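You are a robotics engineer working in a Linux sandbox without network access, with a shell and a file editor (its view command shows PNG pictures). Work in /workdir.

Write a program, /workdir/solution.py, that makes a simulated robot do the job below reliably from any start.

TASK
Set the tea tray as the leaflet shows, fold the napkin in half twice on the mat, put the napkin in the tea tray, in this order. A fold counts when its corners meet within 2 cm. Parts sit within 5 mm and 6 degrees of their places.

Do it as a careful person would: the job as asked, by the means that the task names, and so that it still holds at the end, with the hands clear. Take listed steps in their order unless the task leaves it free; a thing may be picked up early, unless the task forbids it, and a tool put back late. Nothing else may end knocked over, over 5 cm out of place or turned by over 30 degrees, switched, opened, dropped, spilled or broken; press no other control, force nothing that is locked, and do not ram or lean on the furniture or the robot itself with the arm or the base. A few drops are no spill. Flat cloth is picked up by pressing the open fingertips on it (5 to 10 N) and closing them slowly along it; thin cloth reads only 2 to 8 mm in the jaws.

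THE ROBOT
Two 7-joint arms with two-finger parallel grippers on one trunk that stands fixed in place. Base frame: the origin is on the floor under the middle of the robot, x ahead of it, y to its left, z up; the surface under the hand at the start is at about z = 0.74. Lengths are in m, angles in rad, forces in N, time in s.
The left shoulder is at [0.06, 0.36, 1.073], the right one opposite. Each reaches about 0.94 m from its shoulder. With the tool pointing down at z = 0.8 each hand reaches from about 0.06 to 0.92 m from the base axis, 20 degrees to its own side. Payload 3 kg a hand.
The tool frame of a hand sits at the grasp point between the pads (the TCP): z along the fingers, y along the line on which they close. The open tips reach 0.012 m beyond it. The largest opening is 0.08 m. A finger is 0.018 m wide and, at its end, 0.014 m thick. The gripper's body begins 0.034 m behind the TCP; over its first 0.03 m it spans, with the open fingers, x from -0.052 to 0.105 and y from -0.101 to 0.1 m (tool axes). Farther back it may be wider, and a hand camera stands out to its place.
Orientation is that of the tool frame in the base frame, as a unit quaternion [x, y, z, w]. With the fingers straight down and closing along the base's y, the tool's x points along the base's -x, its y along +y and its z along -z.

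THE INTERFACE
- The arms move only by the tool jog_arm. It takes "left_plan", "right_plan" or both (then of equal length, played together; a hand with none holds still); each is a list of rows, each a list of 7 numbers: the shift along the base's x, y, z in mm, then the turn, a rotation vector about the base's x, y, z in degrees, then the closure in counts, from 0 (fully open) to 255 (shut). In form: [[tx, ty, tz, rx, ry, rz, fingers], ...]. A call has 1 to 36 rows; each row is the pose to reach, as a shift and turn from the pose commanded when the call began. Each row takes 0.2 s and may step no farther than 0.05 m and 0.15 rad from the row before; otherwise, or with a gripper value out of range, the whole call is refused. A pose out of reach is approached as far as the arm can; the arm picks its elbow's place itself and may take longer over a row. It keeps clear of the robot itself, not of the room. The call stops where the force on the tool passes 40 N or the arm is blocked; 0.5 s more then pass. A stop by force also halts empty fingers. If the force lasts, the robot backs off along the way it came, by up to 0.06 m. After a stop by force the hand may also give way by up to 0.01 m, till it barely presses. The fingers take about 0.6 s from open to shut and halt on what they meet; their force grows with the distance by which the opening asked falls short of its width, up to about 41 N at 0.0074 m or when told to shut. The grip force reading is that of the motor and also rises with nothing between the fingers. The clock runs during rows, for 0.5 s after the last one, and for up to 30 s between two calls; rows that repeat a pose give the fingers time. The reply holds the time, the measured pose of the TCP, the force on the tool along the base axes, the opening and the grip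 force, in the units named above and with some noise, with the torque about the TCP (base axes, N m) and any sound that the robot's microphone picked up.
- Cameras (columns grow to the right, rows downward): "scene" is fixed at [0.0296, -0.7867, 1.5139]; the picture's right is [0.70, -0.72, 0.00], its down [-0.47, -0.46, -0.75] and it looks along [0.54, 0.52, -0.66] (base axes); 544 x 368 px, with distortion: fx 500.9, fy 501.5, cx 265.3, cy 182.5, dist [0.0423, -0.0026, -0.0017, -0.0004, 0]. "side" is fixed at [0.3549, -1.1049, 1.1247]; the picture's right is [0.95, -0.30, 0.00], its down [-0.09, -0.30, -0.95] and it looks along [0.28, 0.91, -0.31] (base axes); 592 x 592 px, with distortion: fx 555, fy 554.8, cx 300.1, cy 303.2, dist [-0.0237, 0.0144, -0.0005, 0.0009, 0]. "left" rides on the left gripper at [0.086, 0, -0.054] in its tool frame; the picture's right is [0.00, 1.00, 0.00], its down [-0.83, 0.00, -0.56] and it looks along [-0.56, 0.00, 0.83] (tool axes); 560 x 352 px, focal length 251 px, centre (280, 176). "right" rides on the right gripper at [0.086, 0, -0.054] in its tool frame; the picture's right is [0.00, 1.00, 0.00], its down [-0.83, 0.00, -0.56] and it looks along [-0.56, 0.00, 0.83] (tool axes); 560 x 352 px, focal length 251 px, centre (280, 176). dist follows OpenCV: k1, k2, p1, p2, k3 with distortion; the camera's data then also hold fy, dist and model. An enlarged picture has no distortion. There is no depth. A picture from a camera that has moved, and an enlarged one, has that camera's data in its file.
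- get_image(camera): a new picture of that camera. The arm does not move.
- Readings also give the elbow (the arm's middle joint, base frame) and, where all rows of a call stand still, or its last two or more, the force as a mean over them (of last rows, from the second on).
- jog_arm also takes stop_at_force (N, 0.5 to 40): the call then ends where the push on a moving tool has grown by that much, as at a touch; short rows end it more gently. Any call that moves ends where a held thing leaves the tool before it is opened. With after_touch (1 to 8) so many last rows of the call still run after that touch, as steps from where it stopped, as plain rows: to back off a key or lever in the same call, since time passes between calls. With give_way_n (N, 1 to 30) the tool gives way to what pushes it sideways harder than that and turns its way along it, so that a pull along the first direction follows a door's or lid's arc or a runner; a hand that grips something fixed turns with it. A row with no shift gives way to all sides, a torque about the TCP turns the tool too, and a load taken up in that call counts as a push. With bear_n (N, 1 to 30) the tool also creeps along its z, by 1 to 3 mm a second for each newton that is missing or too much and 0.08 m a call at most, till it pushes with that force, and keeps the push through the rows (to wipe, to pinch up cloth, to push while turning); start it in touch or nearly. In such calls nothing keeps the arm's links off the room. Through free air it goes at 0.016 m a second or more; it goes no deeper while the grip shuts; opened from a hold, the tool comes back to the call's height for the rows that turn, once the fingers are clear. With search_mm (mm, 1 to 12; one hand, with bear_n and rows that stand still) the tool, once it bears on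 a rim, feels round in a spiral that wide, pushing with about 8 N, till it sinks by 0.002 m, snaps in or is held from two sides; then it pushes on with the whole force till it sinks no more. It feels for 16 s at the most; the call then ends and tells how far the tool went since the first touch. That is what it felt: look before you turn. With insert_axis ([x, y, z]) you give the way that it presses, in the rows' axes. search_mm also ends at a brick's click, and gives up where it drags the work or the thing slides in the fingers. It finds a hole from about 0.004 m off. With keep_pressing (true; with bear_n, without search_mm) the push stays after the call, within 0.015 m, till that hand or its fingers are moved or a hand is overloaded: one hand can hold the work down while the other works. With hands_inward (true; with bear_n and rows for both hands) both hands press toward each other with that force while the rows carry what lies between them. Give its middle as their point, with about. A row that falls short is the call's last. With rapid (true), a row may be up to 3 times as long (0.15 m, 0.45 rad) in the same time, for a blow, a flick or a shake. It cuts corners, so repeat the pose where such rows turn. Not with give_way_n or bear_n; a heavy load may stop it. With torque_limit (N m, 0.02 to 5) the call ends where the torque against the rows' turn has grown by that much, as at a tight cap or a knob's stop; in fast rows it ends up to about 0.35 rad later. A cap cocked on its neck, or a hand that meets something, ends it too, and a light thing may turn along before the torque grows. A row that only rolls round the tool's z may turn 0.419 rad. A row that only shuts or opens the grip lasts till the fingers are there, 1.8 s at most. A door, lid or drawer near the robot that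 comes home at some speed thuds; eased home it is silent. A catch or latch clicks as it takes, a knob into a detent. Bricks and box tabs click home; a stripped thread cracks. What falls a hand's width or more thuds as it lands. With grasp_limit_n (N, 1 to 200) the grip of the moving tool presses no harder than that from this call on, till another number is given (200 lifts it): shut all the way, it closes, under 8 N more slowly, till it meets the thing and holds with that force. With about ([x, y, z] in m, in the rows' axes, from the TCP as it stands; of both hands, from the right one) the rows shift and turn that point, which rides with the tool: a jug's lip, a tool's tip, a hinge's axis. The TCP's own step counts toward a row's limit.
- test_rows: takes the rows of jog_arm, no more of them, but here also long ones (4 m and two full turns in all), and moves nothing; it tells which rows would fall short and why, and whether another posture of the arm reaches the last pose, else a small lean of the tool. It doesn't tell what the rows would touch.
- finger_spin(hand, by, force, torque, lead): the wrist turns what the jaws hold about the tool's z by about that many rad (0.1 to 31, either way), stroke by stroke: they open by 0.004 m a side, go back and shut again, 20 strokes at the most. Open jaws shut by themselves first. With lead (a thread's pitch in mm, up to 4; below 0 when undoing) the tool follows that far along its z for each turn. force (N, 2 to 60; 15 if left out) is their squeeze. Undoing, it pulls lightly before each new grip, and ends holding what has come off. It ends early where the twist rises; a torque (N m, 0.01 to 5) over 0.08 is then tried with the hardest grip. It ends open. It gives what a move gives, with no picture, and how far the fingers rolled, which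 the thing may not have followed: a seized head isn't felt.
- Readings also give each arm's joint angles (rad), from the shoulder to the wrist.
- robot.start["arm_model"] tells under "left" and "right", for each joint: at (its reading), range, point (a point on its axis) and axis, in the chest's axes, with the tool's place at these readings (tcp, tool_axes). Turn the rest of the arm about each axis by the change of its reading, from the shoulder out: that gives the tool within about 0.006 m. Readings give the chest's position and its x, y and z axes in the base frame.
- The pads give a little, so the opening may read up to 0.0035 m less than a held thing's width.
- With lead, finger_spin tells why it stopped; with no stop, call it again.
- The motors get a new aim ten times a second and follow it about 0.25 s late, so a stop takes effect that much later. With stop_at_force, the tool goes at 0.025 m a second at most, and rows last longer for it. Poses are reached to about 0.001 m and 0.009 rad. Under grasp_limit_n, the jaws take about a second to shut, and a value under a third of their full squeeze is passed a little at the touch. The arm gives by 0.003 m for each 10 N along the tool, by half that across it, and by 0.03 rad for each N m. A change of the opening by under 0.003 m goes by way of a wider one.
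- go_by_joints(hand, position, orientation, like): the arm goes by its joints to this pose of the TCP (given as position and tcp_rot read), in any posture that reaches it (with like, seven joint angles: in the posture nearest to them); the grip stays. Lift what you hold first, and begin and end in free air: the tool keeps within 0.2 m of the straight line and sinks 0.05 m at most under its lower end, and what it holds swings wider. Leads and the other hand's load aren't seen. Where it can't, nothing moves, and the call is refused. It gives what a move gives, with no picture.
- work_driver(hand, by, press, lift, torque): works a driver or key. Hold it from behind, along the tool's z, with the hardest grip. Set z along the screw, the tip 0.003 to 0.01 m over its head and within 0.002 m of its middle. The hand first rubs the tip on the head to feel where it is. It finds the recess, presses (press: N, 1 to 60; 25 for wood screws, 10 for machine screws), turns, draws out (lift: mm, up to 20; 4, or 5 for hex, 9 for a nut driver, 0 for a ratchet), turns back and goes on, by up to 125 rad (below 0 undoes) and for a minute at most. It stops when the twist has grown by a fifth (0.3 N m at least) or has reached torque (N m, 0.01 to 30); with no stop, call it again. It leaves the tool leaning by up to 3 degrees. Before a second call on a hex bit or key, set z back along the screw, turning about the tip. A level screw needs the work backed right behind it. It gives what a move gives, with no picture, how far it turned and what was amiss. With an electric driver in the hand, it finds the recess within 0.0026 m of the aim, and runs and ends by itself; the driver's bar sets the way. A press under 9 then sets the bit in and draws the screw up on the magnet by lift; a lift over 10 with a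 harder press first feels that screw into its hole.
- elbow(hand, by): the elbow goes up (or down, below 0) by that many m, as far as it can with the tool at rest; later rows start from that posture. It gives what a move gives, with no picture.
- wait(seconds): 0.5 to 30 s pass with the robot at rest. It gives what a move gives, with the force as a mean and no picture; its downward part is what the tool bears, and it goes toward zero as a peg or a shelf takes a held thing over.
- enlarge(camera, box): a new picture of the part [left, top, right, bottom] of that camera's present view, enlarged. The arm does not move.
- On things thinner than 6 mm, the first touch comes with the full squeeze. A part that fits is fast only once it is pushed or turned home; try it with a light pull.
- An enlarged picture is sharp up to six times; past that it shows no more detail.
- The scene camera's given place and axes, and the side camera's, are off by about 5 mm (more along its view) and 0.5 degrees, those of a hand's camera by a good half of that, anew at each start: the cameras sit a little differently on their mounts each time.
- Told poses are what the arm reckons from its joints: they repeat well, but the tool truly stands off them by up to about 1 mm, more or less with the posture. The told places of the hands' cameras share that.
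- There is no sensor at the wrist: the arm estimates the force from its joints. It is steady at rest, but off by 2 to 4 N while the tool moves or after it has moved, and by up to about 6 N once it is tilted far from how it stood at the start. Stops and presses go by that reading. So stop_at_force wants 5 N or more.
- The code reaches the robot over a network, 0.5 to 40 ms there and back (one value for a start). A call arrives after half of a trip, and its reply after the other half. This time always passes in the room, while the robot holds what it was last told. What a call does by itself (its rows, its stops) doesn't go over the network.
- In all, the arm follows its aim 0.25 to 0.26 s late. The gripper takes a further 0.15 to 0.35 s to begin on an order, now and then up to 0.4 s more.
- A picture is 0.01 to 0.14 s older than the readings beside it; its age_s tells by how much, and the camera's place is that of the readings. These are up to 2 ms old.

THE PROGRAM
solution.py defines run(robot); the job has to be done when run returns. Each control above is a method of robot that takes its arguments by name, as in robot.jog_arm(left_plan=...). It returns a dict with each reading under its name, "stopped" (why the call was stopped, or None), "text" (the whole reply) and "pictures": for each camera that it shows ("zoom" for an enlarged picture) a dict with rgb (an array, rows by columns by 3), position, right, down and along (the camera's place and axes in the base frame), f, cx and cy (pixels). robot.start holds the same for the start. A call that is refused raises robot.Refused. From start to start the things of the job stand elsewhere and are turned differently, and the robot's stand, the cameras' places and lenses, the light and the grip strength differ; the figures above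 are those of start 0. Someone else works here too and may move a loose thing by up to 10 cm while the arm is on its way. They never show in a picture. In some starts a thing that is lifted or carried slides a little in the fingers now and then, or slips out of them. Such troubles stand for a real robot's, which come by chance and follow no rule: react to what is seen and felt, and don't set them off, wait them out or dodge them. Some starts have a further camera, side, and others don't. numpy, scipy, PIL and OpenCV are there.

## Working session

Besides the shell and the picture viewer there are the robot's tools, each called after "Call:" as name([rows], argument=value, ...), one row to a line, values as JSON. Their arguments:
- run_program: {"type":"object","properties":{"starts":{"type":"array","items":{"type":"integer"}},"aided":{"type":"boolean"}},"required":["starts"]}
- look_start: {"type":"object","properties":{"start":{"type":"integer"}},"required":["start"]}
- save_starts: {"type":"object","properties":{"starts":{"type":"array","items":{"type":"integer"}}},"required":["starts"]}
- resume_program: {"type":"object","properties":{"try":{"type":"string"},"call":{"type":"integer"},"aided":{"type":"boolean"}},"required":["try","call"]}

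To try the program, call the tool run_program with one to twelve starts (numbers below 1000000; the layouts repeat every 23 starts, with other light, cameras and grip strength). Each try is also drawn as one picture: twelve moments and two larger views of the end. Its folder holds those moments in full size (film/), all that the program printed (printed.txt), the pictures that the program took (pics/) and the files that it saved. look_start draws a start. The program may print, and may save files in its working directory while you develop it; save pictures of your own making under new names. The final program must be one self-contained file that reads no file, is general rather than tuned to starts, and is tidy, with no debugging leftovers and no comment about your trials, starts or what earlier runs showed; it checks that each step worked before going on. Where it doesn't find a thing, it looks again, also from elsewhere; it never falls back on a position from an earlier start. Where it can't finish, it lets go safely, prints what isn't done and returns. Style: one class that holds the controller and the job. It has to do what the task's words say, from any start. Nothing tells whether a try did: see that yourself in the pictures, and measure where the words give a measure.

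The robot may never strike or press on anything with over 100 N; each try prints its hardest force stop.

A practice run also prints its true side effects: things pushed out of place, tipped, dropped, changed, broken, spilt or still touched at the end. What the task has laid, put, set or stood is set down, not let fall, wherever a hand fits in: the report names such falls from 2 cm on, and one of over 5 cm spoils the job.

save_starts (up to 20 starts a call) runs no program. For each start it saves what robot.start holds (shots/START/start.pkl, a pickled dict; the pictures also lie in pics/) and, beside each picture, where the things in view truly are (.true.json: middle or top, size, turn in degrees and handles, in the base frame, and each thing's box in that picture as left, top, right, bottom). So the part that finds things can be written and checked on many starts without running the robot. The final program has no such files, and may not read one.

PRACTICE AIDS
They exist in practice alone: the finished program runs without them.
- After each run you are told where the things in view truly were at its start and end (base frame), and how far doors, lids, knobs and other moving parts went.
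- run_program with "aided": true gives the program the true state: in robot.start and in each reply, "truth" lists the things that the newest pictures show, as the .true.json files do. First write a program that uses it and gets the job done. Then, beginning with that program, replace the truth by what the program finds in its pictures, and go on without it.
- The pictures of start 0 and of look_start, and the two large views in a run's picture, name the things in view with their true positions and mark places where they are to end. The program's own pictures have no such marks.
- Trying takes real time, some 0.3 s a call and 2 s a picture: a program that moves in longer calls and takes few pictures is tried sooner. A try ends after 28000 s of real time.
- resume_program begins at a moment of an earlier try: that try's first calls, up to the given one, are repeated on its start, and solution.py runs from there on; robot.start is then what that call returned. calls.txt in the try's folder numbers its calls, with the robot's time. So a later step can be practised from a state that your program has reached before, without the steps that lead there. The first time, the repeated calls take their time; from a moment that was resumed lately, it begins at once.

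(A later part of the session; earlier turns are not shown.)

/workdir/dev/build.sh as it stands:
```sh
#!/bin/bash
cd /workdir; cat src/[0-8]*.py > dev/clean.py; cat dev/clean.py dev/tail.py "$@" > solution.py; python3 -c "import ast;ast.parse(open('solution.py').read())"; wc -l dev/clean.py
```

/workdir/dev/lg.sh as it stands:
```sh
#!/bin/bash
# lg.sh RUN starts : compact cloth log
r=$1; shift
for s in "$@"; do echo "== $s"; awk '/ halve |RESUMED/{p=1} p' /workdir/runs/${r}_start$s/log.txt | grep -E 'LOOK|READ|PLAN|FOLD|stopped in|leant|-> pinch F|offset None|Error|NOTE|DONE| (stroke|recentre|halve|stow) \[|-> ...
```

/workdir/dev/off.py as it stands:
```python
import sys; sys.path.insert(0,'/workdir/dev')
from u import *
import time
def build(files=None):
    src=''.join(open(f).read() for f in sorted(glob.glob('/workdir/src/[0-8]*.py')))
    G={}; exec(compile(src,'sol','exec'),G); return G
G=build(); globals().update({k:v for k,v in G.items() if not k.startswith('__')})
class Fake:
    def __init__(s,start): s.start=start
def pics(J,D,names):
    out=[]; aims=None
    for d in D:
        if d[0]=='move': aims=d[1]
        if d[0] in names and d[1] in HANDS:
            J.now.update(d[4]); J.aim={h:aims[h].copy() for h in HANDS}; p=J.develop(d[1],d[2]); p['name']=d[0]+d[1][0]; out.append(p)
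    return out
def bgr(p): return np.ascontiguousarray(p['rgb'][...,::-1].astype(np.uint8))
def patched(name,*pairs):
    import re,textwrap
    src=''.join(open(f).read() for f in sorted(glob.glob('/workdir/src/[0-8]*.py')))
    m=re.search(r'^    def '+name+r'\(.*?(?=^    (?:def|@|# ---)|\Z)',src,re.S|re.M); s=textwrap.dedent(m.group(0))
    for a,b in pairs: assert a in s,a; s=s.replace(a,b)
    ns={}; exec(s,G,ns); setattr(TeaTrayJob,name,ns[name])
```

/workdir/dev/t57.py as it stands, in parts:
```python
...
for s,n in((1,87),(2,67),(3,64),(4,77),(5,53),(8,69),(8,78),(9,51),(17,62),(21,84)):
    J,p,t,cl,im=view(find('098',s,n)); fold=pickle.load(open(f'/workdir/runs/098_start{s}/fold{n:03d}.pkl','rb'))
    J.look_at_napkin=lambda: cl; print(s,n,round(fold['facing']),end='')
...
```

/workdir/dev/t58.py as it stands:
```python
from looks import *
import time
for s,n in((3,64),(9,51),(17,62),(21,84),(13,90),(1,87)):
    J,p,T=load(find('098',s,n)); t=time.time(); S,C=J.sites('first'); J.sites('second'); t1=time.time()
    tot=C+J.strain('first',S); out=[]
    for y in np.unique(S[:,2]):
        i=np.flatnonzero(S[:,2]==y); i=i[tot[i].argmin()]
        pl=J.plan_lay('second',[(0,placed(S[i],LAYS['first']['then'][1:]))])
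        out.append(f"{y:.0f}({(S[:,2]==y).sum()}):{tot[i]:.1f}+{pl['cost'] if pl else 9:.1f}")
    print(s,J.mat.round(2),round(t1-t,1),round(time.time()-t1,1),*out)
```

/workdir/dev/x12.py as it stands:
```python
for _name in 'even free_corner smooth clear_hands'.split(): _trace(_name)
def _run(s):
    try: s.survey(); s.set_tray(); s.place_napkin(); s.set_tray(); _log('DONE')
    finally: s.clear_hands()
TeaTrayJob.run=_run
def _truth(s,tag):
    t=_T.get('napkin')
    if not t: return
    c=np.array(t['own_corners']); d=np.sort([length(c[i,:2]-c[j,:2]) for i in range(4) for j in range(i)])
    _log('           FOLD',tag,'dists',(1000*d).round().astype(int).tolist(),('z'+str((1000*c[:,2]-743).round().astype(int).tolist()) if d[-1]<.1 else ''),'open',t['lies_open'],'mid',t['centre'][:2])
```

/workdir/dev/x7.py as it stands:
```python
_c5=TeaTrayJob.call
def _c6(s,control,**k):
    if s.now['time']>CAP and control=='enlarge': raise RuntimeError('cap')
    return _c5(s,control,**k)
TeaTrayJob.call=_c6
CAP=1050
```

```bash
cd /workdir; dev/lg.sh 098 $(ls runs | grep ^098 | sed 's/098_start//' | sort -n | head -6) | cut -c1-200
```

```text
== 0
 halve
211 p36 .25 (.92 .40 .40 .40) d75,81,144 rope:-0.22
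250 p38 .46 (.40 .40 .64 .40) d23,129,426 triangle:0.01
287 p41 .36 (.40 .40 .86 .40) d9,135,346 rope:0.16
346 p43 .45 (.67 .40 .40 .40) d32,199,417 triangle:0.01
399 p48 .45 (.40 .80 .68 .40) d17,277,427 sheet:0.81
436 p51 .71 (.87 .54 .40 .74) d228,251,430 stroke
450 p52 .72 (.98 .59 .40 .57) d226,229,404 stroke
463 p53 .84 (.95 .96 .62 .40) d237,259,450 square:0.66 try: s.survey(); s.set_tray(); s.place_napkin(); s.set_tray(); _log('DONE') raise RuntimeError("the napkin was not found") RuntimeError('the napk

== 1
 halve
184 p30 .30 (.40 .85 .40 .60) d48,93,262 rope:0.21
221 p32 .32 (.40 .87 .40 .40) d67,175,461 triangle:0.03
263 p35 .43 (.40 .40 .90 .40) d4,321,418 sheet:0.71 . (left hand): the force on the tool passed its limit at 40 N (the readings are from after the stop)
309 p38 .74 (.40 .40 .57 .94) d231,252,437 stroke
326 p39 .81 (.58 .59 .88 .96) d238,253,418 stroke
340 p40 .88 (.40 .66 .87 .93) d260,264,471 NOPLAN square 4 sheet:1.09 -> pinch False
409 p43 .89 (.66 .68 .40 .96) d263,266,458 stroke
424 p44 .89 (.62 .63 .89 .97) d252,267,434 stroke . the right forearm leant on something,up to 10 N . the right forearm leant on something,up to 9 N
444 p46 .94 (.63 .83 .87 .95) d282,291,438 corner:-0.04 . the right forearm leant on something,up to 20 N
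469 p48 .88 (.65 .82 .87 .96) d270,301,433 stroke
485 p49 .95 (.65 .87 .90 .96) d300,313,456 corner:-0.03
522 p51 .90 (.40 .87 .85 .96) d284,294,440 stroke
537 p52 .95 (.60 .89 .89 .95) d310,315,455 corner:-0.03
570 p54 .89 (.40 .90 .83 .96) d283,284,438 stroke
584 p55 .95 (.60 .85 .95 .96) d309,313,456 corner:-0.01 . (left hand): the force on the tool passed its limit at 40 N (the readings are from after the stop)
615 p57 .91 (.40 .94 .91 .96) d275,301,442 stroke
627 p58 .95 (.59 .92 .96 .95) d305,311,455 stroke
643 p59 1.01 (.63 .92 .96 .95) d316,317,473 stroke
661 p60 1.02 (.64 .94 .96 .96) d317,318,465 stroke
675 p61 1.02 (.65 .92 .90 .96) d315,317,466 stroke
689 p62 1.00 (.62 .91 .92 .96) d315,318,461 square:0.62 -> pinch False . (right hand): the force on the tool passed its limit at 40 N (the readings are from after the stop)
767 p65 .98 (.64 .90 .85 .96) d313,317,464 corner:-0.09
801 p67 .92 (.69 .92 .87 .96) d275,302,444 stroke
814 p68 1.01 (.64 .95 .92 .96) d315,318,459 corner:-0.06
840 p70 .95 (.61 .94 .93 .96) d265,309,448 stroke
854 p71 1.00 (.63 .98 .93 .95) d305,319,457 corner:0.26
880 p73 .93 (.40 .98 .95 .95) d253,305,444 stroke -> stroke False
881 p74 .93 (.40 .98 .94 .96) d253,305,444 stroke
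896 p75 .92 (.40 .98 .94 .96) d279,317,448 stroke -> stroke False stroke -> stroke False stroke -> stroke False recentre stroke
913 p77 .96 (.77 .95 .88 .96) d313,323,470 corner:-0.11
942 p79 .91 (.58 .95 .85 .96) d280,297,440 stroke
955 p80 .97 (.62 .97 .87 .96) d315,316,457 stroke
968 p81 .96 (.74 .89 .86 .94) d313,326,468 stroke
983 p82 1.00 (.89 .93 .91 .95) d328,332,476 first:0.97
1022 p85 .52 d4,6,337 READ [[-2,2],[-1,2],[-1,0]] w [1,2] [0.98 .98] true [[[-2,4],[-1,0]],[[6,5],[0,8]]] stroke
1037 p86 .51 d7,8,337 READ [[-2,4],[-6,1],[-1,-3]] w [2,0] [0.98 .98] true [[[-4,7],[-2,-1]],[[1,-1],[-1,6]]] stroke
1049 p87 .51 d9,11,337 READ [[-3,6],[-12,1],[-3,-4]] w [-2,-4] [0.97 .98] true [[[-5,9],[-1,-1]],[[-2,-3],[-1,6]]] NOPLAN second 1 halve if s.now['time']>CAP and control=='enlarge': raise RuntimeError

== 2
 halve
191 p30 .29 (.40 .40 .40 .40) d86,114,200 rope:0.17
233 p32 .35 (.82 .57 .40 .40) d128,182,427 sheet:1.13
291 p35 .33 (.62 .40 .40 .71) d65,102,330 rope:0.64
322 p37 .43 (.84 .76 .40 .40) d50,188,460 sheet:1.10
377 p40 .66 (.69 .95 .40 .40) d150,233,434 sheet:1.24
456 p43 .96 (.63 .90 .40 .93) d286,302,459 corner:-0.10
486 p45 .92 (.62 .97 .60 .95) d290,293,449 stroke
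498 p46 .99 (.40 .98 .87 .93) d309,314,456 corner:0.64
525 p48 .91 (.40 .97 .87 .96) d259,287,442 stroke
536 p49 .96 (.65 .97 .87 .96) d278,310,448 corner:0.48
565 p51 .92 (.40 .98 .90 .95) d260,273,439 stroke -> stroke False
566 p52 .92 (.40 .98 .90 .96) d260,273,439 stroke
583 p53 .96 (.58 .94 .89 .95) d283,284,443 corner:0.55
619 p55 .92 (.40 .98 .84 .94) d274,276,437 stroke
635 p56 .97 (.60 .96 .75 .93) d299,305,450 stroke
648 p57 1.01 (.75 .98 .90 .95) d315,317,472 stroke
662 p58 1.03 (.65 .97 .89 .95) d315,317,468 stroke
676 p59 1.02 (.60 .97 .90 .95) d317,317,465 stroke -> stroke False stroke
686 p60 1.02 (.72 .96 .90 .95) d315,317,463 first:1.84
735 p63 .50 d8,30,335 READ [[1,-1],[0,-3],[1,-2]] w [-14,-8] [0.98 .98] true [[[-1,-5],[25,-20]],[[4,0],[11,-3]]] stroke
747 p64 .51 d12,28,329 READ [[2,-1],[-3,-7],[1,-6]] w [2,12] [0.98 .98] true [[[0,-3],[27,-14]],[[4,1],[11,-8]]] stroke
758 p65 .51 d7,29,330 READ [[1,-1],[-1,-2],[0,-1]] w [3,10] [0.98 .98] true [[[2,-2],[28,-14]],[[3,0],[10,-3]]] stroke
772 p66 .51 d6,29,332 READ [[1,-1],[-2,-2],[-4,-1]] w [-1,-9] [0.98 .98] true [[[0,-3],[26,-16]],[[3,1],[-3,3]]] stroke
786 p67 .51 d7,25,325 READ [[1,1],[-12,-2],[-7,-3]] w [4,-9] [0.98 .98] true [[[0,-1],[24,-9]],[[3,2],[-3,-2]]] NOPLAN second 1 halve
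789 p68 .51 (.97 .78 .82 .97) d7,25,325 sheet:0.95 . (right hand): the force on the tool passed its limit at 40 N (the readings are from after the stop)
829 p71 .85 (.69 .40 .66 .96) d274,290,444 stroke
846 p72 1.00 (.60 .73 .96 .96) d305,319,453 corner:0.33
872 p74 .93 (.74 .94 .97 .96) d273,292,441 stroke
884 p75 .99 (.40 .92 .97 .96) d306,312,456 NOPLAN corner 1 stroke
898 p76 1.00 (.67 .96 .97 .96) d311,311,458 corner:0.58
924 p78 .95 (.74 .96 .97 .94) d285,295,444 stroke
939 p79 1.00 (.63 .96 .98 .96) d316,317,460 NOPLAN corner 1 stroke -> stroke False stroke
954 p80 1.02 (.40 .94 .93 .96) d320,322,473 stroke
970 p81 1.02 (.40 .97 .97 .95) d319,324,464 stroke
981 p82 1.02 (.65 .97 .90 .95) d318,320,463 stroke
994 p83 1.02 (.66 .97 .93 .96) d322,323,467 NOPLAN square 4 sheet:0.67
1042 p86 .85 (.56 .68 .77 .95) d282,287,441 stroke -> stroke False stroke -> stroke False stroke if s.now['time']>CAP and control=='enlarge': raise RuntimeError('cap') RuntimeError('cap')

== 3
 halve
215 p44 .24 (.40 .99 .40 .40) d76,102,155 rope:-0.26
250 p46 .43 (.40 .40 .93 .40) d46,126,423 triangle:0.37
294 p49 .44 (.73 .63 .40 .40) d24,275,440 sheet:2.21
338 p52 .90 (.56 .93 .84 .40) d265,311,445 stroke
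352 p53 .95 (.81 .96 .69 .76) d306,316,459 corner:0.10
378 p55 .91 (.89 .97 .89 .97) d299,302,458 stroke
389 p56 .94 (.78 .94 .95 .96) d319,324,476 corner:-0.16
416 p58 .90 (.40 .93 .96 .96) d290,325,467 stroke
428 p59 .91 (.68 .97 .93 .82) d315,323,476 stroke
443 p60 1.02 (.95 .97 .97 .97) d333,335,477 first:0.44
485 p63 .53 d4,13,340 READ [[0,3],[0,3],[-1,-1]] w [4,-4] [0.98 .98] true [[[11,2],[-1,-2]],[[1,1],[-1,5]]] stroke
495 p64 .52 d4,11,335 READ [[-1,5],[-9,5],[-3,0]] w [1,-4] [0.98 .97] true [[[5,6],[-1,-3]],[[1,2],[-3,0]]] second:4.34
560 p67 .27 d3,10,17 z[6,6,1,1] READ [[0,-3],[1,-8],[1,-5]] w [19,16] [0.95 .98] T[[[3,-6],[1,-4],[15,5],[5,6]]] drag:0.12
569 p69 .27 d3,10,17 z[6,6,1,1] READ [[0,-3],[0,-7],[0,-4]] w [17,16] [0.95 .98] T[[[3,-5],[1,-3],[16,5],[6,7]]] stroke
580 p70 .27 d10,13,22 z[6,2,1,1] READ [[-1,2],[-4,1],[-5,0]] w [21,0] [0.93 .99] T[[[-12,5],[2,-2],[1,15],[-9,17]]] stow drag:1.01
592 p73 .27 d10,13,22 z[6,2,1,1] READ [[0,2],[-4,2],[-12,0]] w [19,1] [0.92 .99] T[[[-12,4],[2,-2],[1,15],[-9,17]]] drag:1.01
604 p76 .27 d10,13,22 z[6,2,1,1] READ [[0,2],[-3,2],[-12,-1]] w [18,-2] [0.92 .99] T[[[-12,4],[2,-2],[0,15],[-10,17]]] drag:1.02
616 p79 .27 d10,13,22 z[6,2,1,1] READ [[0,2],[-4,1],[-11,-1]] w [20,1] [0.92 .99] T[[[-11,4],[2,-2],[1,15],[-9,17]]] drag:1.01
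627 p82 .27 d10,13,22 z[6,2,1,1] READ [[-1,2],[-4,2],[-12,0]] w [19,-2] [0.92 .99] T[[[-12,4],[2,-2],[0,15],[-10,17]]] drag:1.01
639 p85 .27 d10,13,22 z[6,2,1,1] READ [[-1,2],[-3,1],[-12,0]] w [20,0] [0.92 .99] T[[[-12,4],[2,-2],[1,15],[-9,17]]] halve
644 p86 .27 (.87 .84 .40 .81) d10,13,22 z[6,2,1,1] sheet:2.21 . (right hand): the force on the tool passed its limit at 40 N (the readings are from after the stop)
698 p89 .22 (.40 .66 .83 .79) d9,13,32 z[5,1,1,1] NOPLAN sheet 1 rope:0.36
742 p91 .21 (.65 .87 .40 .40) d22,28,75 z[24,11,2,1] NOPLAN sheet 1 rope:0.08
775 p93 .24 (.40 .71 .64 .40) d35,37,91 z[11,12,1,1] rope:0.79
821 p95 .19 (.78 .40 .69 .77) d18,59,94 z[1,4,9,0] NOPLAN sheet 2 rope:0.57
864 p97 .32 (.40 .40 .82 .40) d39,68,267 rope:0.30 -> pinch False
918 p99 .33 (.40 .40 .77 .81) d38,83,268 rope:0.30
968 p101 .33 (.56 .40 .40 .40) d104,115,281 rope:1.50
1005 p103 .33 (.40 .59 .81 .40) d107,113,331 rope:0.49
1047 p105 .33 (.40 .40 .40 .52) d100,105,316 triangle:0.37 if s.now['time']>CAP and control=='enlarge': raise RuntimeError('cap') RuntimeError('cap')

== 4
 halve
212 p40 .31 (.40 .96 .40 .68) d93,142,252 sheet:0.93 -> pinch False
283 p43 .30 (.40 .62 .40 .98) d92,138,256 rope:-0.45 -> pinch False
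363 p45 .30 (.40 .66 .40 .92) d93,131,256 rope:-0.21 -> pinch False
442 p47 .30 (.40 .67 .40 .96) d91,129,255 rope:-0.38 -> pinch False
508 p49 .29 (.40 .70 .40 .86) d91,110,252 sheet:1.45 -> pinch False
571 p52 .27 (.40 .40 .40 .89) d90,122,250 rope:-0.07
634 p54 .42 (.40 .79 .40 .40) d101,138,417 triangle:0.09
707 p57 .49 (.40 .40 .85 .40) d69,256,433 sheet:1.13
741 p60 .82 (.90 .67 .40 .40) d294,297,432 stroke
756 p61 .95 (.89 .93 .82 .95) d319,324,477 corner:-0.11
780 p63 .90 (.90 .93 .40 .97) d305,311,456 stroke
791 p64 .94 (.90 .96 .68 .97) d317,322,461 corner:-0.08
817 p66 .91 (.90 .95 .64 .98) d311,315,455 stroke
828 p67 .95 (.92 .94 .67 .98) d315,324,461 corner:0.48
853 p69 .92 (.92 .93 .40 .98) d293,325,453 stroke
864 p70 .93 (.91 .83 .57 .98) d319,321,461 stroke
878 p72 .99 (.91 .96 .78 .97) d329,331,476 first:1.11
923 p75 .50 d2,9,337 READ [[1,1],[0,1],[2,0]] w [-3,-1] [0.99 .96] true [[[0,7],[-2,7]],[[4,12],[4,3]]] stroke
935 p76 .50 d3,13,333 READ [[0,1],[0,-2],[1,-3]] w [6,-2] [0.99 .96] true [[[-2,9],[-1,7]],[[5,11],[-1,0]]] stroke
946 p77 .50 d10,18,333 READ [[-1,7],[-10,5],[-1,-2]] w [0,-7] [0.99 .92] true [[[-3,16],[-2,6]],[[6,13],[-4,-2]]] NOPLAN second 1 halve
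949 p78 .50 (.78 .82 .97 .97) d10,18,333 sheet:0.07 . (left hand): the force on the tool passed its limit at 40 N (the readings are from after the stop)
1002 p81 .43 (.85 .57 .40 .66) d16,64,320 sheet:1.11
1035 p84 .84 (.80 .40 .92 .58) d287,300,442 stroke if s.now['time']>CAP and control=='enlarge': raise RuntimeError('cap') RuntimeError('cap')

== 5
 halve
225 p32 .26 (.40 .40 .40 .40) d68,83,149 rope:1.45
260 p34 .37 (.63 .70 .40 .40) d57,90,266 NOPLAN sheet 1 rope:0.35
303 p36 .28 (.40 .40 .40 .40) d40,119,348 rope:1.42
344 p38 .31 (.40 .79 .40 .40) d117,120,374 rope:0.09
382 p40 .34 (.40 .40 .40 .40) d15,163,434 triangle:0.07
421 p43 .34 (.40 .88 .40 .40) d6,272,429 sheet:1.06
469 p46 .84 (.95 .40 .90 .78) d292,298,450 stroke
483 p47 1.00 (.92 .79 .92 .78) d321,327,470 first:1.05
522 p50 .52 d1,9,334 READ [[0,-2],[0,0],[-1,1]] w [-3,5] [0.91 .98] true [[[0,-1],[1,-10]],[[6,4],[6,6]]] stroke
535 p51 .51 d7,17,334 READ [[-4,4],[-7,3],[1,-1]] w [-4,6] [0.89 .98] true [[[-3,5],[1,-11]],[[3,-2],[6,5]]] stroke
547 p52 .51 d9,20,334 READ [[-6,6],[-13,2],[0,-4]] w [-5,2] [0.89 .99] true [[[-4,8],[1,-11]],[[1,-4],[5,5]]] stroke
561 p53 .51 d9,20,334 READ [[-7,5],[-9,2],[-1,-3]] w [-5,4] [0.89 .98] true [[[-4,7],[1,-12]],[[2,-3],[6,5]]] NOPLAN second 1 halve
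564 p54 .51 (.64 .93 .93 .95) d9,20,334 sheet:0.28 -> pinch False
629 p57 .50 (.84 .97 .88 .94) d9,17,332 sheet:0.55
665 p60 .48 (.96 .92 .40 .66) d42,48,332 sheet:0.13
698 p63 .43 (.40 .40 .40 .57) d52,240,310 rope:1.43
730 p65 .42 (.40 .88 .98 .40) d101,144,456 sheet:0.35
804 p68 .80 (.90 .94 .66 .40) d243,267,388 stroke
819 p69 .79 (.89 .85 .88 .40) d273,274,432 stroke
834 p70 .92 (.93 .94 .93 .40) d283,297,434 corner:-0.10
859 p72 .86 (.89 .90 .96 .71) d281,288,437 stroke
872 p73 .87 (.89 .96 .82 .71) d272,299,455 square:0.95
926 p76 .91 (.95 .81 .40 .61) d291,303,434 stroke
942 p77 .92 (.96 .86 .40 .62) d299,303,457 stroke -> stroke False stroke -> stroke False stroke
958 p78 .92 (.76 .97 .89 .40) d297,309,456 corner:-0.07
993 p80 .91 (.95 .90 .40 .81) d264,299,440 stroke
1003 p81 .96 (.97 .90 .40 .71) d294,298,442 corner:-0.08
1036 p83 .91 (.97 .90 .61 .85) d285,285,428 stroke
1047 p84 .95 (.98 .91 .75 .83) d298,313,456 corner:-0.06 if s.now['time']>CAP and control=='enlarge': raise RuntimeError('cap') RuntimeError('cap')
```

```bash
cd /workdir; dev/build.sh dev/c1.py dev/x12.py dev/x7.py; cd dev; cat looks.py; time python3 t58.py
```

```text
1903 dev/clean.py
from pv import *
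def view(f,res=.0016):
    J,p,T=load(f); t=T.get('napkin'); c=np.array(t['centre'][:2]) if t else (J.napkin.min(0)+J.napkin.max(0))/2; cl=J.flatten(p,c,.4)
    m=J.blobs((cl['layers'][...,0]>.5)&(J.room(at_height(cl['points'],.78),['tray'])>.004))[0]; J.describe(cl,ndimage.binary_fill_holes(m))
    return J,p,t,cl,draw(J,p,cl,t,half=(.21,.25),res=res)[0]
if __name__=='__main__':
    run,cols=sys.argv[1],int(sys.argv[2]); ims=[];lab=[]
    for a in sys.argv[3:]:
        s,_,ns=a.partition(':')
        fs=[find(run,s,n) for n in ns.split(',')] if ns and '-' not in ns else sorted(glob.glob(f'/workdir/runs/{run}_start{s}/p*look.pkl'))
        if '-' in ns: i,j=ns.split('-'); fs=fs[int(i or 0):int(j) if j else None]
        for f in fs:
            try: J,p,t,cl,im=view(f,1.6/1000*cols/5)
            except Exception as e: print(f,e); continue
            ims.append(im); lab.append(f"{s} {f.split('/')[-1][:4]} {cl['area']/.33**2:.2f}")
    mont(ims,cols,'/workdir/dev/a.png',1,lab)
3 [ 0.42  0.1  -0.19] 3.4 4.7 -0(23):0.4+2.4 15(19):0.6+0.8 30(10):1.2+0.8 45(5):1.9+0.8 60(5):1.5+0.7 75(10):1.2+0.5 90(16):1.3+0.7 105(8):1.2+0.7 120(4):1.8+0.8 135(2):2.6+1.5 165(1):2.4+2.9 180(22):0.4+3.4 195(17):0.6+0.4 210(9):1.2+0.5 225(6):1.6+0.5 240(8):1.6+0.4 255(14):1.1+0.2 270(16):1.3+0.3 285(4):2.3+1.0 345(1):2.5+2.6
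9 [0.52 0.1  0.11] 3.1 4.7 0(13):0.3+5.9 15(10):0.6+4.5 30(9):0.7+0.6 45(7):0.7+0.6 60(9):0.5+0.5 75(11):0.2+0.5 90(15):0.1+0.5 105(14):0.2+0.5 120(11):0.5+0.6 135(7):0.8+0.6 150(5):1.0+0.9 180(12):0.3+3.3 195(9):0.7+2.8 210(7):0.9+0.4 225(7):0.8+0.4 240(10):0.5+0.2 255(15):0.1+0.1 270(15):0.2+0.1 285(10):0.6+0.2 300(4):1.2+0.4
17 [ 0.73 -0.14  0.05] 3.0 3.5 15(2):14.2+9.0 30(8):5.3+9.0 45(14):1.8+0.2 60(10):1.5+0.1 75(17):1.4+0.1 90(16):1.4+0.1 105(9):1.6+0.1 120(7):0.7+0.1 135(5):2.0+0.1 150(8):1.8+0.6 165(16):12.6+9.0 210(4):8.3+9.0 225(9):2.3+0.9 240(9):2.2+0.6 255(10):1.4+0.9 270(13):0.7+0.6 285(8):0.7+0.7 300(2):1.5+0.7 315(2):2.0+0.7 330(10):1.9+1.1 345(21):12.1+9.0
21 [ 0.73 -0.14  0.14] 3.0 3.0 15(4):16.2+9.0 30(15):7.4+9.0 45(15):2.4+0.4 60(7):4.0+0.4 75(15):2.8+0.2 90(16):2.9+0.1 105(9):3.3+0.1 120(4):4.6+0.1 135(4):5.8+0.1 150(8):6.2+9.0 165(10):18.6+9.0 195(1):21.8+9.0 210(9):13.4+9.0 225(13):4.4+0.9 240(8):2.9+0.6 255(10):3.9+0.6 270(13):2.4+0.9 285(4):3.2+0.6 315(3):2.9+0.8 330(12):5.1+9.0 345(20):16.9+9.0
13 [ 0.78 -0.14  0.04] 3.1 1.7 0(1):31.6+9.0 15(6):29.1+9.0 30(12):20.2+9.0 45(13):13.5+9.0 60(7):20.8+9.0 75(13):22.3+9.0 90(14):5.4+0.9 105(5):10.3+0.8 120(6):10.4+0.6 135(5):11.1+0.8 150(13):14.2+9.0 165(13):24.0+9.0 180(3):29.6+9.0 195(4):26.8+9.0 210(7):20.6+9.0 225(11):19.6+9.0 240(10):13.3+9.0 255(12):16.9+9.0 270(17):5.9+1.2 285(5):9.9+1.1 315(2):12.6+1.3 330(9):14.6+9.0 345(12):22.8+9.0
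1 [ 0.73 -0.05 -0.17] 2.9 4.2 30(7):1.3+0.2 45(8):1.3+0.2 60(5):1.1+0.1 75(14):0.5+0.1 90(19):0.3+0.1 105(16):0.6+0.1 120(13):0.6+0.0 135(9):0.7+0.1 150(10):1.1+0.2 165(2):2.9+3.1 210(6):1.2+0.6 225(8):0.9+0.5 240(10):0.8+0.5 255(12):0.5+0.5 270(17):0.2+0.5 285(15):0.5+0.6 300(8):1.1+0.6 315(9):1.3+0.6 330(11):1.1+0.7 345(1):3.4+9.0
real	0m41.382s
user	0m38.551s
sys	0m2.892s
```

```bash
cd /workdir; dev/lg.sh 098 $(ls runs | grep ^098 | sed 's/098_start//' | sort -n | tail -6) | cut -c1-170 | grep -vE 'corner:|stroke$' 
```

```text
== 6

== 8
 halve
238 p40 .29 (.40 .40 .98 .40) d58,88,150 rope:-0.45
275 p42 .51 (.40 .90 .55 .40) d53,171,444 triangle:0.15
312 p45 .48 (.40 .40 .94 .40) d6,310,427 sheet:0.69
407 p51 .98 (.88 .95 .91 .98) d316,325,470 first:1.13
445 p54 .54 d30,118,332 READ [[1,0],[1,3],[2,3]] w [-9,47] [0.99 .96] true [[[4,-33],[1,-3]],[[5,3]]] halve
447 p55 .54 (.98 .87 .40 .72) d30,118,332 sheet:0.06
565 p65 1.05 (.98 .86 .93 .98) d332,334,475 first:1.14
632 p69 .52 d7,9,336 READ [[-2,7],[-10,4],[1,-3]] w [-12,9] [0.99 .99] true [[[1,6],[1,-4]],[[3,1],[6,-5]]] NOPLAN second 1 halve
635 p70 .52 (.71 .94 .98 .53) d7,9,336 sheet:1.08
685 p74 1.01 (.96 .93 .88 .98) d319,334,471 first:1.22
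736 p78 .50 d9,29,329 READ [[-5,6],[-12,7],[2,1]] w [-15,8] [0.99 .98] true [[[-1,5],[1,-3]],[[2,1],[31,1]]] NOPLAN second 1 halve
738 p79 .50 (.66 .96 .40 .40) d9,29,329 rope:-0.20
774 p81 .43 (.80 .78 .40 .58) d59,203,456 sheet:1.07
860 p88 1.02 (.79 .89 .94 .96) d329,330,468 first:1.16
903 p91 .53 d26,42,356 READ [[2,-2],[-19,-26],[-1,-25]] w [-68,-32] [0.98 .91] true [[[3,-8],[-34,-29]],[[3,3],[6,-23]]] halve
905 p92 .53 (.82 .40 .70 .68) d26,42,356 sheet:1.94
938 p95 .48 (.40 .40 .40 .98) d34,73,332 rope:-0.48
974 p97 .36 (.40 .74 .40 .40) d104,110,364 triangle:0.15
1010 p100 .46 (.40 .80 .40 .40) d71,231,373 sheet:1.18 if s.now['time']>CAP and control=='enlarge': raise RuntimeError('cap') RuntimeError('cap')

== 9
 halve
189 p30 .30 (.40 .52 .97 .40) d100,117,258 rope:-0.31
227 p32 .40 (.40 .40 .96 .40) d84,163,459 triangle:0.01
268 p35 .40 (.40 .40 .98 .69) d16,284,429 sheet:0.24
377 p43 1.05 (.97 .86 .95 .98) d333,334,473 first:0.27
471 p51 .51 d8,11,338 READ [[-5,0],[-10,-3],[1,-3]] w [-2,-4] [0.99 .99] true [[[6,-5],[-3,2]],[[4,3],[5,-5]]] second:4.93
487 p54 .51 d8,11,338 READ [[-6,0],[-10,-3],[1,-3]] w [0,-6] [0.98 .99] true [[[7,-5],[-2,2]],[[4,2],[5,-6]]] second:4.90
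503 p57 .51 d8,11,338 READ [[-6,0],[-10,-3],[1,-4]] w [1,-5] [0.98 .99] true [[[7,-4],[-2,3]],[[4,2],[5,-6]]] second:4.88
521 p60 .51 d8,11,338 READ [[-6,-1],[-9,-5],[1,-4]] w [-2,-3] [0.99 .99] true [[[5,-5],[-4,2]],[[3,3],[4,-5]]] second:4.79
537 p63 .51 d8,11,338 READ [[-6,0],[-10,-3],[1,-3]] w [-2,-5] [0.99 .99] true [[[6,-6],[-3,1]],[[5,1],[6,-7]]] second:4.90 halve
553 p66 .51 (.91 .95 .89 .82) d8,11,338 sheet:0.38
612 p69 .47 (.40 .96 .40 .63) d27,268,310 rope:-0.40
650 p71 .33 (.40 .40 .85 .72) d20,63,215 NOPLAN sheet 2 rope:0.13
689 p73 .26 (.40 .40 .77 .40) d17,22,277 rope:0.43
728 p75 .33 (.40 .40 .72 .40) d9,69,300 rope:0.52
763 p77 .32 (.77 .40 .78 .40) d34,64,284 sheet:1.13
804 p80 .28 (.40 .72 .73 .40) d42,178,308 rope:0.39
838 p82 .36 (.40 .40 .66 .56) d40,93,361 rope:0.79
872 p84 .31 (.40 .40 .68 .40) d57,102,277 rope:0.73
903 p86 .32 (.40 .40 .68 .40) d16,69,263 rope:0.76
938 p88 .62 (.40 .40 .66 .40) d49,182,425 sheet:3.05
986 p91 .66 (.60 .40 .40 .40) d111,240,322 square:2.56
1045 p95 .72 (.40 .64 .91 .40) d175,252,389 stroke if s.now['time']>CAP and control=='enlarge': raise RuntimeError('cap') RuntimeError('cap')

== 13
 halve
332 p54 .30 (.40 .40 .40 .95) d106,109,184 rope:-0.41
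371 p56 .42 (.40 .81 .82 .40) d102,143,417 sheet:3.03
470 p60 .49 (.40 .40 .78 .40) d112,229,372 rope:1.39
507 p62 .39 (.40 .40 .74 .65) d68,102,334 NOPLAN sheet 1 rope:0.50
575 p64 .31 (.40 .64 .72 .40) d80,117,252 NOPLAN sheet 1 rope:0.30
611 p66 .32 (.96 .40 .58 .40) d76,89,242 rope:-0.21
643 p68 .35 (.87 .91 .92 .61) d79,82,383 sheet:1.68 . (left hand): the force on the tool passed its limit at 44 N (the readings are from after the stop)
700 p71 .64 (.40 .98 .40 .40) d214,237,379 sheet:3.16
962 p91 .93 (.96 .91 .92 .64) d296,299,440 stroke -> stroke False stroke -> stroke False stroke -> stroke False recentre stroke -> stroke False stroke -> stroke False NOP
1030 p94 .46 (.40 .40 .40 .40) d26,261,412 sheet:3.30 if s.now['time']>CAP and control=='enlarge': raise RuntimeError('cap') RuntimeError('cap')

== 17
 halve
217 p40 .28 (.40 .40 .93 .57) d63,98,167 rope:-0.33
257 p42 .48 (.40 .87 .40 .40) d70,122,437 triangle:0.30
300 p45 .47 (.40 .59 .97 .40) d0,309,430 sheet:0.79
402 p51 .92 (.98 .82 .91 .97) d299,304,458 stroke -> stroke False
451 p55 .91 (.96 .40 .89 .98) d287,308,452 stroke -> stroke False
468 p57 1.01 (.99 .89 .96 .97) d324,327,474 first:1.83
530 p62 .51 d6,7,334 READ [[1,4],[-10,4],[-8,0]] w [2,-16] [0.98 .98] true [[[1,8],[-1,1]],[[-2,2],[-9,3]]] second:2.39
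578 p65 .27 d6,7,19 z[1,1,9,5] READ [[-1,10],[-6,12],[-13,2]] w [20,-13] [1. .99] T[[[-11,16],[-15,11],[-18,5],[-2,-1]]] drag:0.35
618 p68 .26 d1,2,8 z[1,2,7,8] READ [[-1,-1],[-1,-4],[-1,-3]] w [15,3] [0.97 .99] T[[[3,-2],[2,-3],[-4,-6],[0,-2]]] stow drag:1.32
631 p71 .27 d1,2,8 z[1,2,7,8] READ [[-1,-1],[-1,-4],[-2,-3]] w [15,5] [0.97 .99] T[[[2,-2],[1,-3],[-4,-6],[-1,-1]]] drag:1.35
663 p75 .27 d2,4,9 z[4,4,15,15] READ [[-2,2],[-1,-4],[-1,-6]] w [3,1] [0.99 .98] T[[[-2,-8],[-2,-6],[-4,-2],[-2,1]]] drag:2.27
679 p78 .27 d2,4,9 z[4,4,15,15] READ [[-1,2],[-1,-4],[-1,-6]] w [1,1] [0.99 .98] T[[[-2,-8],[-3,-6],[-5,-2],[-3,1]]] drag:2.76
687 p81 .27 d2,4,9 z[4,4,15,15] READ [[-1,3],[-1,-4],[-1,-6]] w [1,2] [0.99 .98] T[[[-2,-9],[-3,-7],[-5,-2],[-3,0]]] drag:2.66
696 p84 .27 d2,4,9 z[4,4,15,15] READ [[-1,2],[-2,-4],[-1,-6]] w [1,1] [0.99 .98] T[[[-2,-8],[-3,-7],[-5,-2],[-2,1]]] halve
698 p85 .26 (.85 .40 .95 .85) d2,4,9 z[4,4,15,15] NOPLAN sheet 2 rope:0.28
733 p88 .21 (.70 .40 .74 .71) d9,12,93 z[6,5,4,4] NOPLAN sheet 2 rope:0.72 . (left hand): the force on the tool passed its limit at 40 N (the readings are from after the 
770 p90 .34 (.40 .57 .88 .40) d42,42,249 rope:-0.10
803 p92 .35 (.40 .61 .40 .40) d28,53,279 rope:1.26
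845 p94 .35 (.40 .81 .40 .77) d13,54,274 sheet:2.00
891 p97 .33 (.56 .40 .69 .40) d47,63,308 rope:0.62
924 p99 .36 (.76 .91 .40 .40) d49,71,252 sheet:1.09 -> pinch False
1000 p102 .36 (.40 .40 .40 .40) d46,76,258 rope:1.26
1033 p104 .37 (.40 .60 .40 .40) d39,173,456 triangle:0.30 if s.now['time']>CAP and control=='enlarge': raise RuntimeError('cap') RuntimeError('cap')

== 21
 halve
239 p45 .29 (.40 .65 .40 .73) d73,103,157 rope:0.44
304 p47 .44 (.60 .94 .40 .64) d101,107,349 NOPLAN sheet 3 triangle:0.33
352 p50 .38 (.40 .97 .40 .40) d26,191,405 sheet:0.90
393 p53 .79 (.81 .40 .88 .93) d232,253,429 stroke -> stroke False stroke -> stroke False stroke -> stroke False recentre NOPLAN square 4 sheet:2.05
433 p56 .73 (.82 .76 .40 .86) d229,255,367 stroke -> stroke False stroke -> stroke False stroke . (right hand): the force on the tool passed its limit at 40 N (the readin
470 p58 .74 (.40 .40 .68 .83) d225,259,402 NOPLAN square 4 sheet:2.91
554 p64 .89 (.40 .40 .91 .96) d285,293,447 stroke -> stroke False
572 p66 .92 (.89 .40 .89 .97) d306,318,475 stroke -> stroke False stroke . the right upper arm leant on something,up to 46 N / (right hand): the arm was blocked (upper ar
622 p69 .97 (.95 .40 .89 .98) d276,284,453 stroke -> stroke False
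653 p72 .90 (.94 .40 .95 .98) d246,315,435 stroke -> stroke False
750 p79 .99 (.93 .88 .92 .98) d318,328,473 first:3.77
815 p84 .51 d13,13,335 READ [[-6,4],[-12,-5],[1,-8]] w [-5,3] [0.94 .95] true [[[-4,8],[4,-3]],[[-1,4],[8,-6]]] NOPLAN second 1 halve
818 p85 .52 (.93 .87 .71 .69) d13,13,335 NOPLAN sheet 2 rope:0.03
850 p87 .30 (.40 .57 .40 .40) d64,71,233 rope:1.27
884 p89 .31 (.40 .98 .40 .40) d58,63,255 rope:-0.40
921 p91 .31 (.74 .92 .59 .40) d48,127,274 rope:-0.14
955 p93 .36 (.40 .40 .76 .40) d82,143,363 sheet:1.76
1003 p96 .47 (.40 .63 .40 .72) d52,179,339 rope:0.29
1035 p98 .50 (.40 .76 .40 .69) d13,147,406 triangle:0.33 if s.now['time']>CAP and control=='enlarge': raise RuntimeError('cap') RuntimeError('cap')
```

```bash
cd /workdir/dev; cat t60.py; python3 t60.py 2>&1 | tail -50 | cut -c1-200
```

```text
from looks import *
for name,n,g,fold,C in pickle.load(open('quarters.pkl','rb')):
    J,p,t,cl,im=view(g,.0009); r=J.read_fold(cl,fold); fr=axes(r['facing']); top=r['tops'][2]
    o=np.argsort(-C[:,2]); rel=(1000*(C[o,:2]-C[o[0],:2])@fr.T).round().astype(int)[1:]
    mx=max(length(C[i,:2]-C[j,:2]) for i in range(4) for j in range(i))
    wide=[1000*(2*(J.border(cl,top+vec(a,.125)@fr,r['facing']+90)-top)@fr[1]-NAPKIN) for a in(.03,)]
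    print(name,n,f'max {1000*mx:.0f}',rel.tolist(),'z',(1000*C[o,2]-743).round().astype(int).tolist(),'err',(1000*(top-C[o[0],:2])@fr.T).round().astype(int),'gap',(1000*r['gaps'][2]).round().astype(int),f"L{1000*r['gaps'][0][1]:.0f} w{1000*r['widths'][1]:.0f} a{wide[0]:.0f} s{r['scores'][1]:.2f}")
080:24 056 max 21 [[-3, -2], [-1, 1], [15, 9]] z [9, 7, 1, 0] err [0 2] gap [-2 -1] L-0 w12 a5 s0.99
080:24 059 max 24 [[-1, 1], [1, 4], [20, 12]] z [10, 7, 1, 0] err [1 1] gap [-1  0] L0 w7 a7 s0.99
080:24 062 max 27 [[0, 0], [2, 5], [24, 13]] z [9, 7, 1, 0] err [0 1] gap [0 0] L0 w12 a7 s0.99
080:24 065 max 32 [[2, -2], [7, 1], [31, 10]] z [13, 8, 1, 0] err [0 0] gap [1 0] L1 w14 a3 s0.97
080:24 068 max 33 [[-11, 13], [2, 9], [22, 15]] z [20, 9, 6, 4] err [-3 -3] gap [-5  2] L-1 w18 a-10 s0.93
080:24 069 max 32 [[-8, 14], [0, 17], [23, 22]] z [16, 6, 4, 3] err [-2 -2] gap [-5  1] L-0 w21 a5 s0.97
080:24 070 max 32 [[-8, 14], [0, 17], [23, 22]] z [15, 6, 4, 3] err [-2 -2] gap [-5  1] L-0 w20 a7 s0.97
080:24 071 max 32 [[-9, 14], [0, 17], [22, 22]] z [15, 6, 4, 3] err [-3 -2] gap [-4  1] L0 w12 a7 s0.97
080:40 091 max 29 [[-3, -15], [16, -22], [4, -29]] z [18, 9, 1, 1] err [ 0 -4] gap [ -1 -21] L25 w18 a-16 s0.95
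084:24 006 max 50 [[-2, -50], [1, -46], [17, -23]] z [31, 12, 4, 1] err [  0 -40] gap [ 0 -9] L-6 w9 a1 s0.98
085:24 004 max 17 [[-1, -2], [6, -3], [12, 8]] z [9, 5, 3, 1] err [1 1] gap [-1 -2] L-0 w9 a5 s0.98
089:24 003 max 33 [[-2, 13], [4, -15], [-3, 18]] z [33, 25, 9, 4] err [-5 11] gap [ -5 -23] L-2 w-7 a-42 s0.38
091:24 003 max 39 [[-17, 3], [-21, 23], [-4, 39]] z [15, 6, 4, 4] err [-4 30] gap [-18 -25] L21 w-40 a-38 s0.99
093:24 003 max 71 [[27, 12], [0, 3], [8, 71]] z [16, 10, 9, 4] err [-5  9] gap [ 1 -9] L35 w43 a-19 s0.95
094:24 003 max 23 [[-23, 3], [-7, -7], [-4, -3]] z [15, 14, 10, 4] err [-3  1] gap [-19  -7] L12 w-80 a-3 s0.77
097:24 004 max 8 [[-7, -2], [-4, -3], [1, 0]] z [18, 14, 10, 4] err [-3 -3] gap [-6 -1] L-1 w4 a4 s0.98
098:17 065 max 19 [[16, -7], [3, 5], [8, 10]] z [9, 5, 1, 1] err [18 -6] gap [-13   2] L10 w-12 a27 s0.99
098:17 067 max 18 [[15, -7], [4, 5], [4, 6]] z [9, 4, 2, 1] err [17 -7] gap [-13   1] L9 w-18 a23 s0.99
098:17 068 max 8 [[-4, -5], [2, -1], [3, 0]] z [8, 7, 2, 1] err [0 2] gap [-1 -3] L-1 w4 a1 s0.99
098:17 075 max 9 [[-2, -3], [0, -7], [0, -9]] z [15, 15, 4, 4] err [ 2 -1] gap [-1 -6] L3 w2 a4 s0.98
098:3 067 max 17 [[-2, 2], [13, 10], [3, 12]] z [6, 6, 1, 1] err [-3  6] gap [ 1 -4] L-3 w17 a15 s0.99
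098:3 070 max 22 [[14, -7], [13, 10], [3, 13]] z [6, 2, 1, 1] err [11 -5] gap [-5  0] L2 w1 a32 s0.99
```

```bash
cd /workdir/dev; ls ../runs/098_start0 | grep -E '^p0(5[3-9]|6)' | tr '\n' ' '; awk '/^ 46[0-9]\./{p=1} p' ../runs/098_start0/log.txt | cut -c1-220 | head -40; python3 pv.py 098 4 0.6 0:54,55,56,57,58,59,60,61
```

```text
p053_halve_look.pkl p054_halve_lay.pkl p055_halve_lay.pkl p056_halve_look.pkl p057_look_search.pkl p058_look_search.pkl p059_look_search.pkl p060_look_search.pkl p061_halve_look.pkl p062_look_search.pkl p063_look_search.pkl p064_look_search.pkl p065_look_search.pkl p066_look_search.pkl p067_look_search.pkl p068_look_search.pkl p069_look_search.pkl  463.5 #238   LOOK p53 area 0.84 0.95 0.96 0.62 0.40 [239 337 302 328] [456 396]
           FOLD  dists [237, 259, 298, 327, 335, 450]  open 0.8 mid [0.561, 0.011]
 463.5 #238   part_layers [<cloth>] 
          -> part_layers False
 463.5 #238   lay [square, <cloth>, [[1.9582, [[0.6917, -0.0646, 170.8016], [0.4113, -0.0973, -5.439]]], [1.5135, [[0.7221, 0.1288, 265.5154], [0.6917, -0.0646, -263.2689]]], [-0.1103, [[0.4355, 0.1512, -5.439], [0.7221,
           PLAN square cost 0.66 site [0.4324, 0.0446, 179.8728] r [ 0.411 -0.097] 97>90 t-12 L12 l [0.435 0.151] -94>-90 t-12 L12
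              pic p054_halve_lay right 
 475.5 #240     offset [<cloth>, <cloth>, [0.4113, -0.0973], False] 
            -> offset [-0.0004, 0.0028]
              pic p055_halve_lay left 
 475.5 #241     offset [<cloth>, <cloth>, [0.4355, 0.1512], False] 
            -> offset [-0.0012, -0.0012]
 475.5 #241     pinch [{right:<cloth>, left:<cloth>}, 7] 
                . r[0.4111, -0.0944, 0.7581] F[2.5, -0.2, 2.3] w0.04 g0.3 touch
                . l[0.4346, 0.1505, 0.7581] F[-0.8, 0.8, 4.3] w0.04 g0.8 touch
                . l[0.4341, 0.1497, 0.7585] F[-0.7, 0.9, 4.2] w0.0 g31.6 r[0.4107, -0.0941, 0.7581] F[1.2, 1.4, 4.4] w0.0 g25.5 
                . r[0.4106, -0.0938, 0.7583] F[1.1, -0.2, 2.8] w0.0439 g0.1 touch
                . l[0.4349, 0.1504, 0.7583] F[-0.7, 0.6, 3.1] w0.0439 g0.0 touch
                . l[0.4346, 0.1499, 0.7581] F[-3.6, -0.2, 8.2] w0.0022 g35.4 r[0.4111, -0.0934, 0.7589] F[2.3, 0.9, 7.1] w0.0018 g41.0 
            -> pinch True
 526.8 #255     let_go [[right, left], [-0.0, 0.0], True] 
          -> lay <plan True>
           JOINTS go_by_joints left [0.4, 0.2, 0.4, 1.7, -0.6, 1.5, -1.1] [1.0, 0.2, -0.2, 1.7, -0.5, 1.4, -1.2] None
            pic p056_halve_look left 
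 537.6 #261   search [1] 
           JOINTS go_by_joints left [0.7, -0.4, -0.5, 2.1, -0.1, 1.6, -0.3] [0.3, -0.3, -0.1, 2.1, 0.0, 1.6, -0.4] None
              pic p057_look_search left 
              pic p058_look_search right 
              pic p059_look_search left 
              pic p060_look_search right 
            pic p061_halve_look right 
 551.6 #270   search [3] 
              pic p062_look_search left 
              pic p063_look_search right 
              pic p064_look_search left 
              pic p065_look_search right 
 557.5 #276   search [4] 
              pic p066_look_search left 
              pic p067_look_search right 
              pic p068_look_search left 
```

View /workdir/dev/a.png

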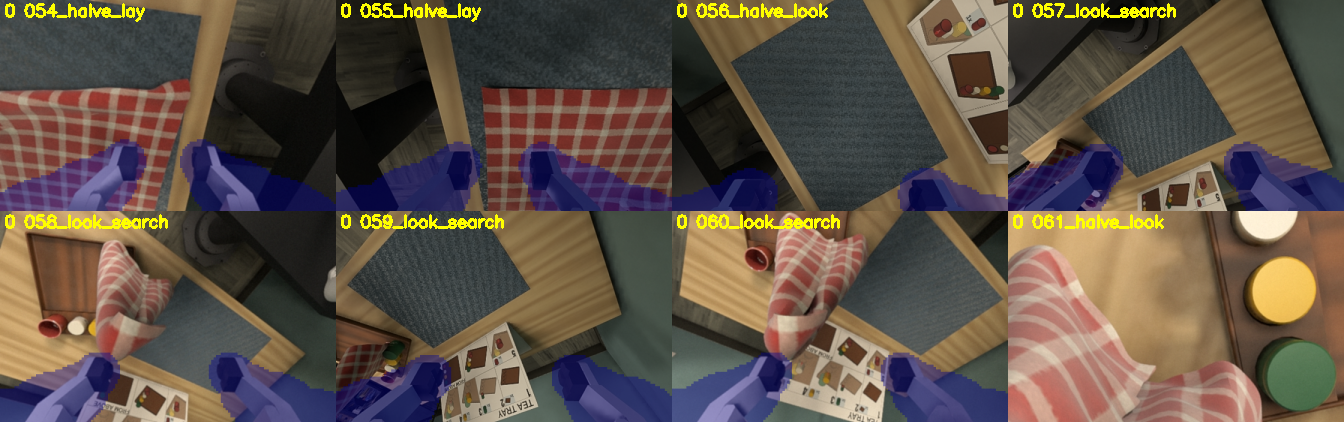

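```bash
cd /workdir/dev; grep -n -m3 -B2 -A40 'touch\b.*22\|release \[' ../runs/098_start6/log.txt | head -0; awk '/release/{n++} {print n": "$0}' ../runs/098_start6/log.txt | cut -c1-190 | sed -n '18,75p'
```

```text
1:   35.6 #22       release [left, tea caddy, [0.474, -0.1, 0.743]] 
2:                   pic p010_put_release left 
3:                   pic p011_put_release left 
4:                   pic p012_put_release left 
4:   49.1 #33     pick [right, tea caddy, [0.474, -0.1, 0.796, 45.0, -7.0711, -7.0711, 75.0]] 
4:                 pic p013_seat_pick right 
4:                 . r[0.4759, -0.1068, 0.7965] F[0.2, -0.7, -0.2] w0.0537 g20.9 
4:             -> pick True
4:   60.2 #39     put [right, tea caddy, [0.0200, -10.0000], [0.4197, -0.4155, 0.746]] 
4:   60.2 #39       insert [right, tea caddy, [0.0200, -10.0000]] 
4:                   pic p014_put_insert right 
4:                   . r[0.4206, -0.4161, 0.7996] F[0.1, -2.4, 1.2] w0.0537 g20.6 touch
4:               -> insert True
5:   68.4 #44       release [right, tea caddy, [0.4209, -0.4161, 0.746]] 
6:                   pic p015_put_release right 
6:   71.1 #47   seat [sugar tin] 
6:   71.1 #47     pick [left, sugar tin, [0.5867, 0.523, 0.779, -45.0, -21.2132, 21.2132, 71.0]] 
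6:                 pic p016_seat_pick left 
6:                 . l[0.5883, 0.5229, 0.7781] F[-0.4, 0.4, 0.6] w0.0499 g20.7 
6:             -> pick True
6:   80.8 #53     put [left, sugar tin, [0.0160, -30.0000], [0.514, -0.06, 0.743]] 
6:                 . l[0.5147, -0.0608, 0.7811] F[-1.1, -0.5, -0.4] w0.0499 g20.7 touch
7:   89.0 #56       release [left, sugar tin, [0.514, -0.06, 0.743]] 
8:                   pic p017_put_release left 
8:   91.6 #59     pick [right, sugar tin, [0.514, -0.06, 0.786, 45.0, -7.0711, -7.0711, 71.0]] 
8:                 pic p018_seat_pick right 
8:                 . r[0.513, -0.0603, 0.7855] F[0.3, -0.8, -0.1] w0.0504 g20.0 
8:             -> pick True
8:  101.6 #65     put [right, sugar tin, [0.0120, -10.0000], [0.4353, -0.3526, 0.746]] 
8:  101.6 #65       insert [right, sugar tin, [0.0120, -10.0000]] 
8:                   pic p019_put_insert right 
8:                   . r[0.4365, -0.352, 0.788] F[-0.2, -0.5, -0.7] w0.0504 g20.7 touch
8:               -> insert True
9:  109.8 #70       release [right, sugar tin, [0.4356, -0.3522, 0.746]] 
10:                   pic p020_put_release right 
10:  112.3 #73   seat [milk powder tin] 
10:  112.3 #73     pick [left, milk powder tin, [0.6998, 0.3897, 0.771, -45.0, 0.0, -0.0, 67.0]] 
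10:                 pic p021_seat_pick left 
10:                 . l[0.6996, 0.3911, 0.7709] F[-2.4, 0.7, -1.3] w0.0454 g20.7 
10:             -> pick True
10:  122.0 #79     put [left, milk powder tin, [0.0200, 0.0000], [0.514, -0.06, 0.743]] 
10:                 . l[0.5148, -0.06, 0.7778] F[-1.2, 1.1, 0.1] w0.0453 g20.1 touch
11:  129.2 #82       release [left, milk powder tin, [0.514, -0.06, 0.743]] 
12:                   pic p022_put_release left 
13:                   pic p023_put_release left 
14:                   pic p024_put_release left 
14:  146.6 #95     search [1] 
14:                 pic p025_seat_search left 
14:                 pic p026_seat_search right 
14:            JOINTS go_by_joints left [0.6, -0.1, -0.4, 1.9, -0.0, 1.3, -0.5] [0.3, -0.1, -0.1, 1.9, -0.0, 1.3, -0.5] None
14:                 pic p027_seat_search left 
14:                 pic p028_seat_search right 
14:  153.0 #102     pick [left, milk powder tin, [0.2728, 0.2802, 0.771, -22.5, -23.097, 9.5671, 67.0]] 
14:                 pic p029_seat_pick left 
14:             -> pick False
14:  160.3 #104     search [3] 
14:                 pic p030_seat_search left 
14:                 pic p031_seat_search right 
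```

```bash
cd /workdir/dev; python3 pv.py 098 4 0.6 6:10,11,12,17,22,23,24,25; grep -l . ../runs/*/log.txt | while read f; do n=$(awk '/ release /{c=0;r=1} /pic .*release/{c++; if(c==2) m++} END{print m+0}' $f); t=$(grep -c ' release ' $f); [ $n -gt 0 ] && echo -n "$(dirname $f | xargs basename):$n/$t "; done; echo; cat ../runs/*/log.txt | grep -c ' release '; sed -n '/call 8[2-9]\|^8[2-9]\|^9[0-5]/p' ../runs/098_start6/calls.txt | cut -c1-200 | head -16
```

```text
054_start19:1/8 098_start6:2/7 
328
82 129.2 s jog_arm
83 130.4 s jog_arm
84 131.7 s jog_arm
85 131.7 s get_image
86 133.6 s jog_arm
87 135.9 s jog_arm
88 137.2 s jog_arm
89 137.3 s get_image
90 138.9 s jog_arm
91 141.3 s jog_arm
92 142.6 s jog_arm
93 142.6 s get_image
94 144.3 s jog_arm
95 146.6 s jog_arm
```

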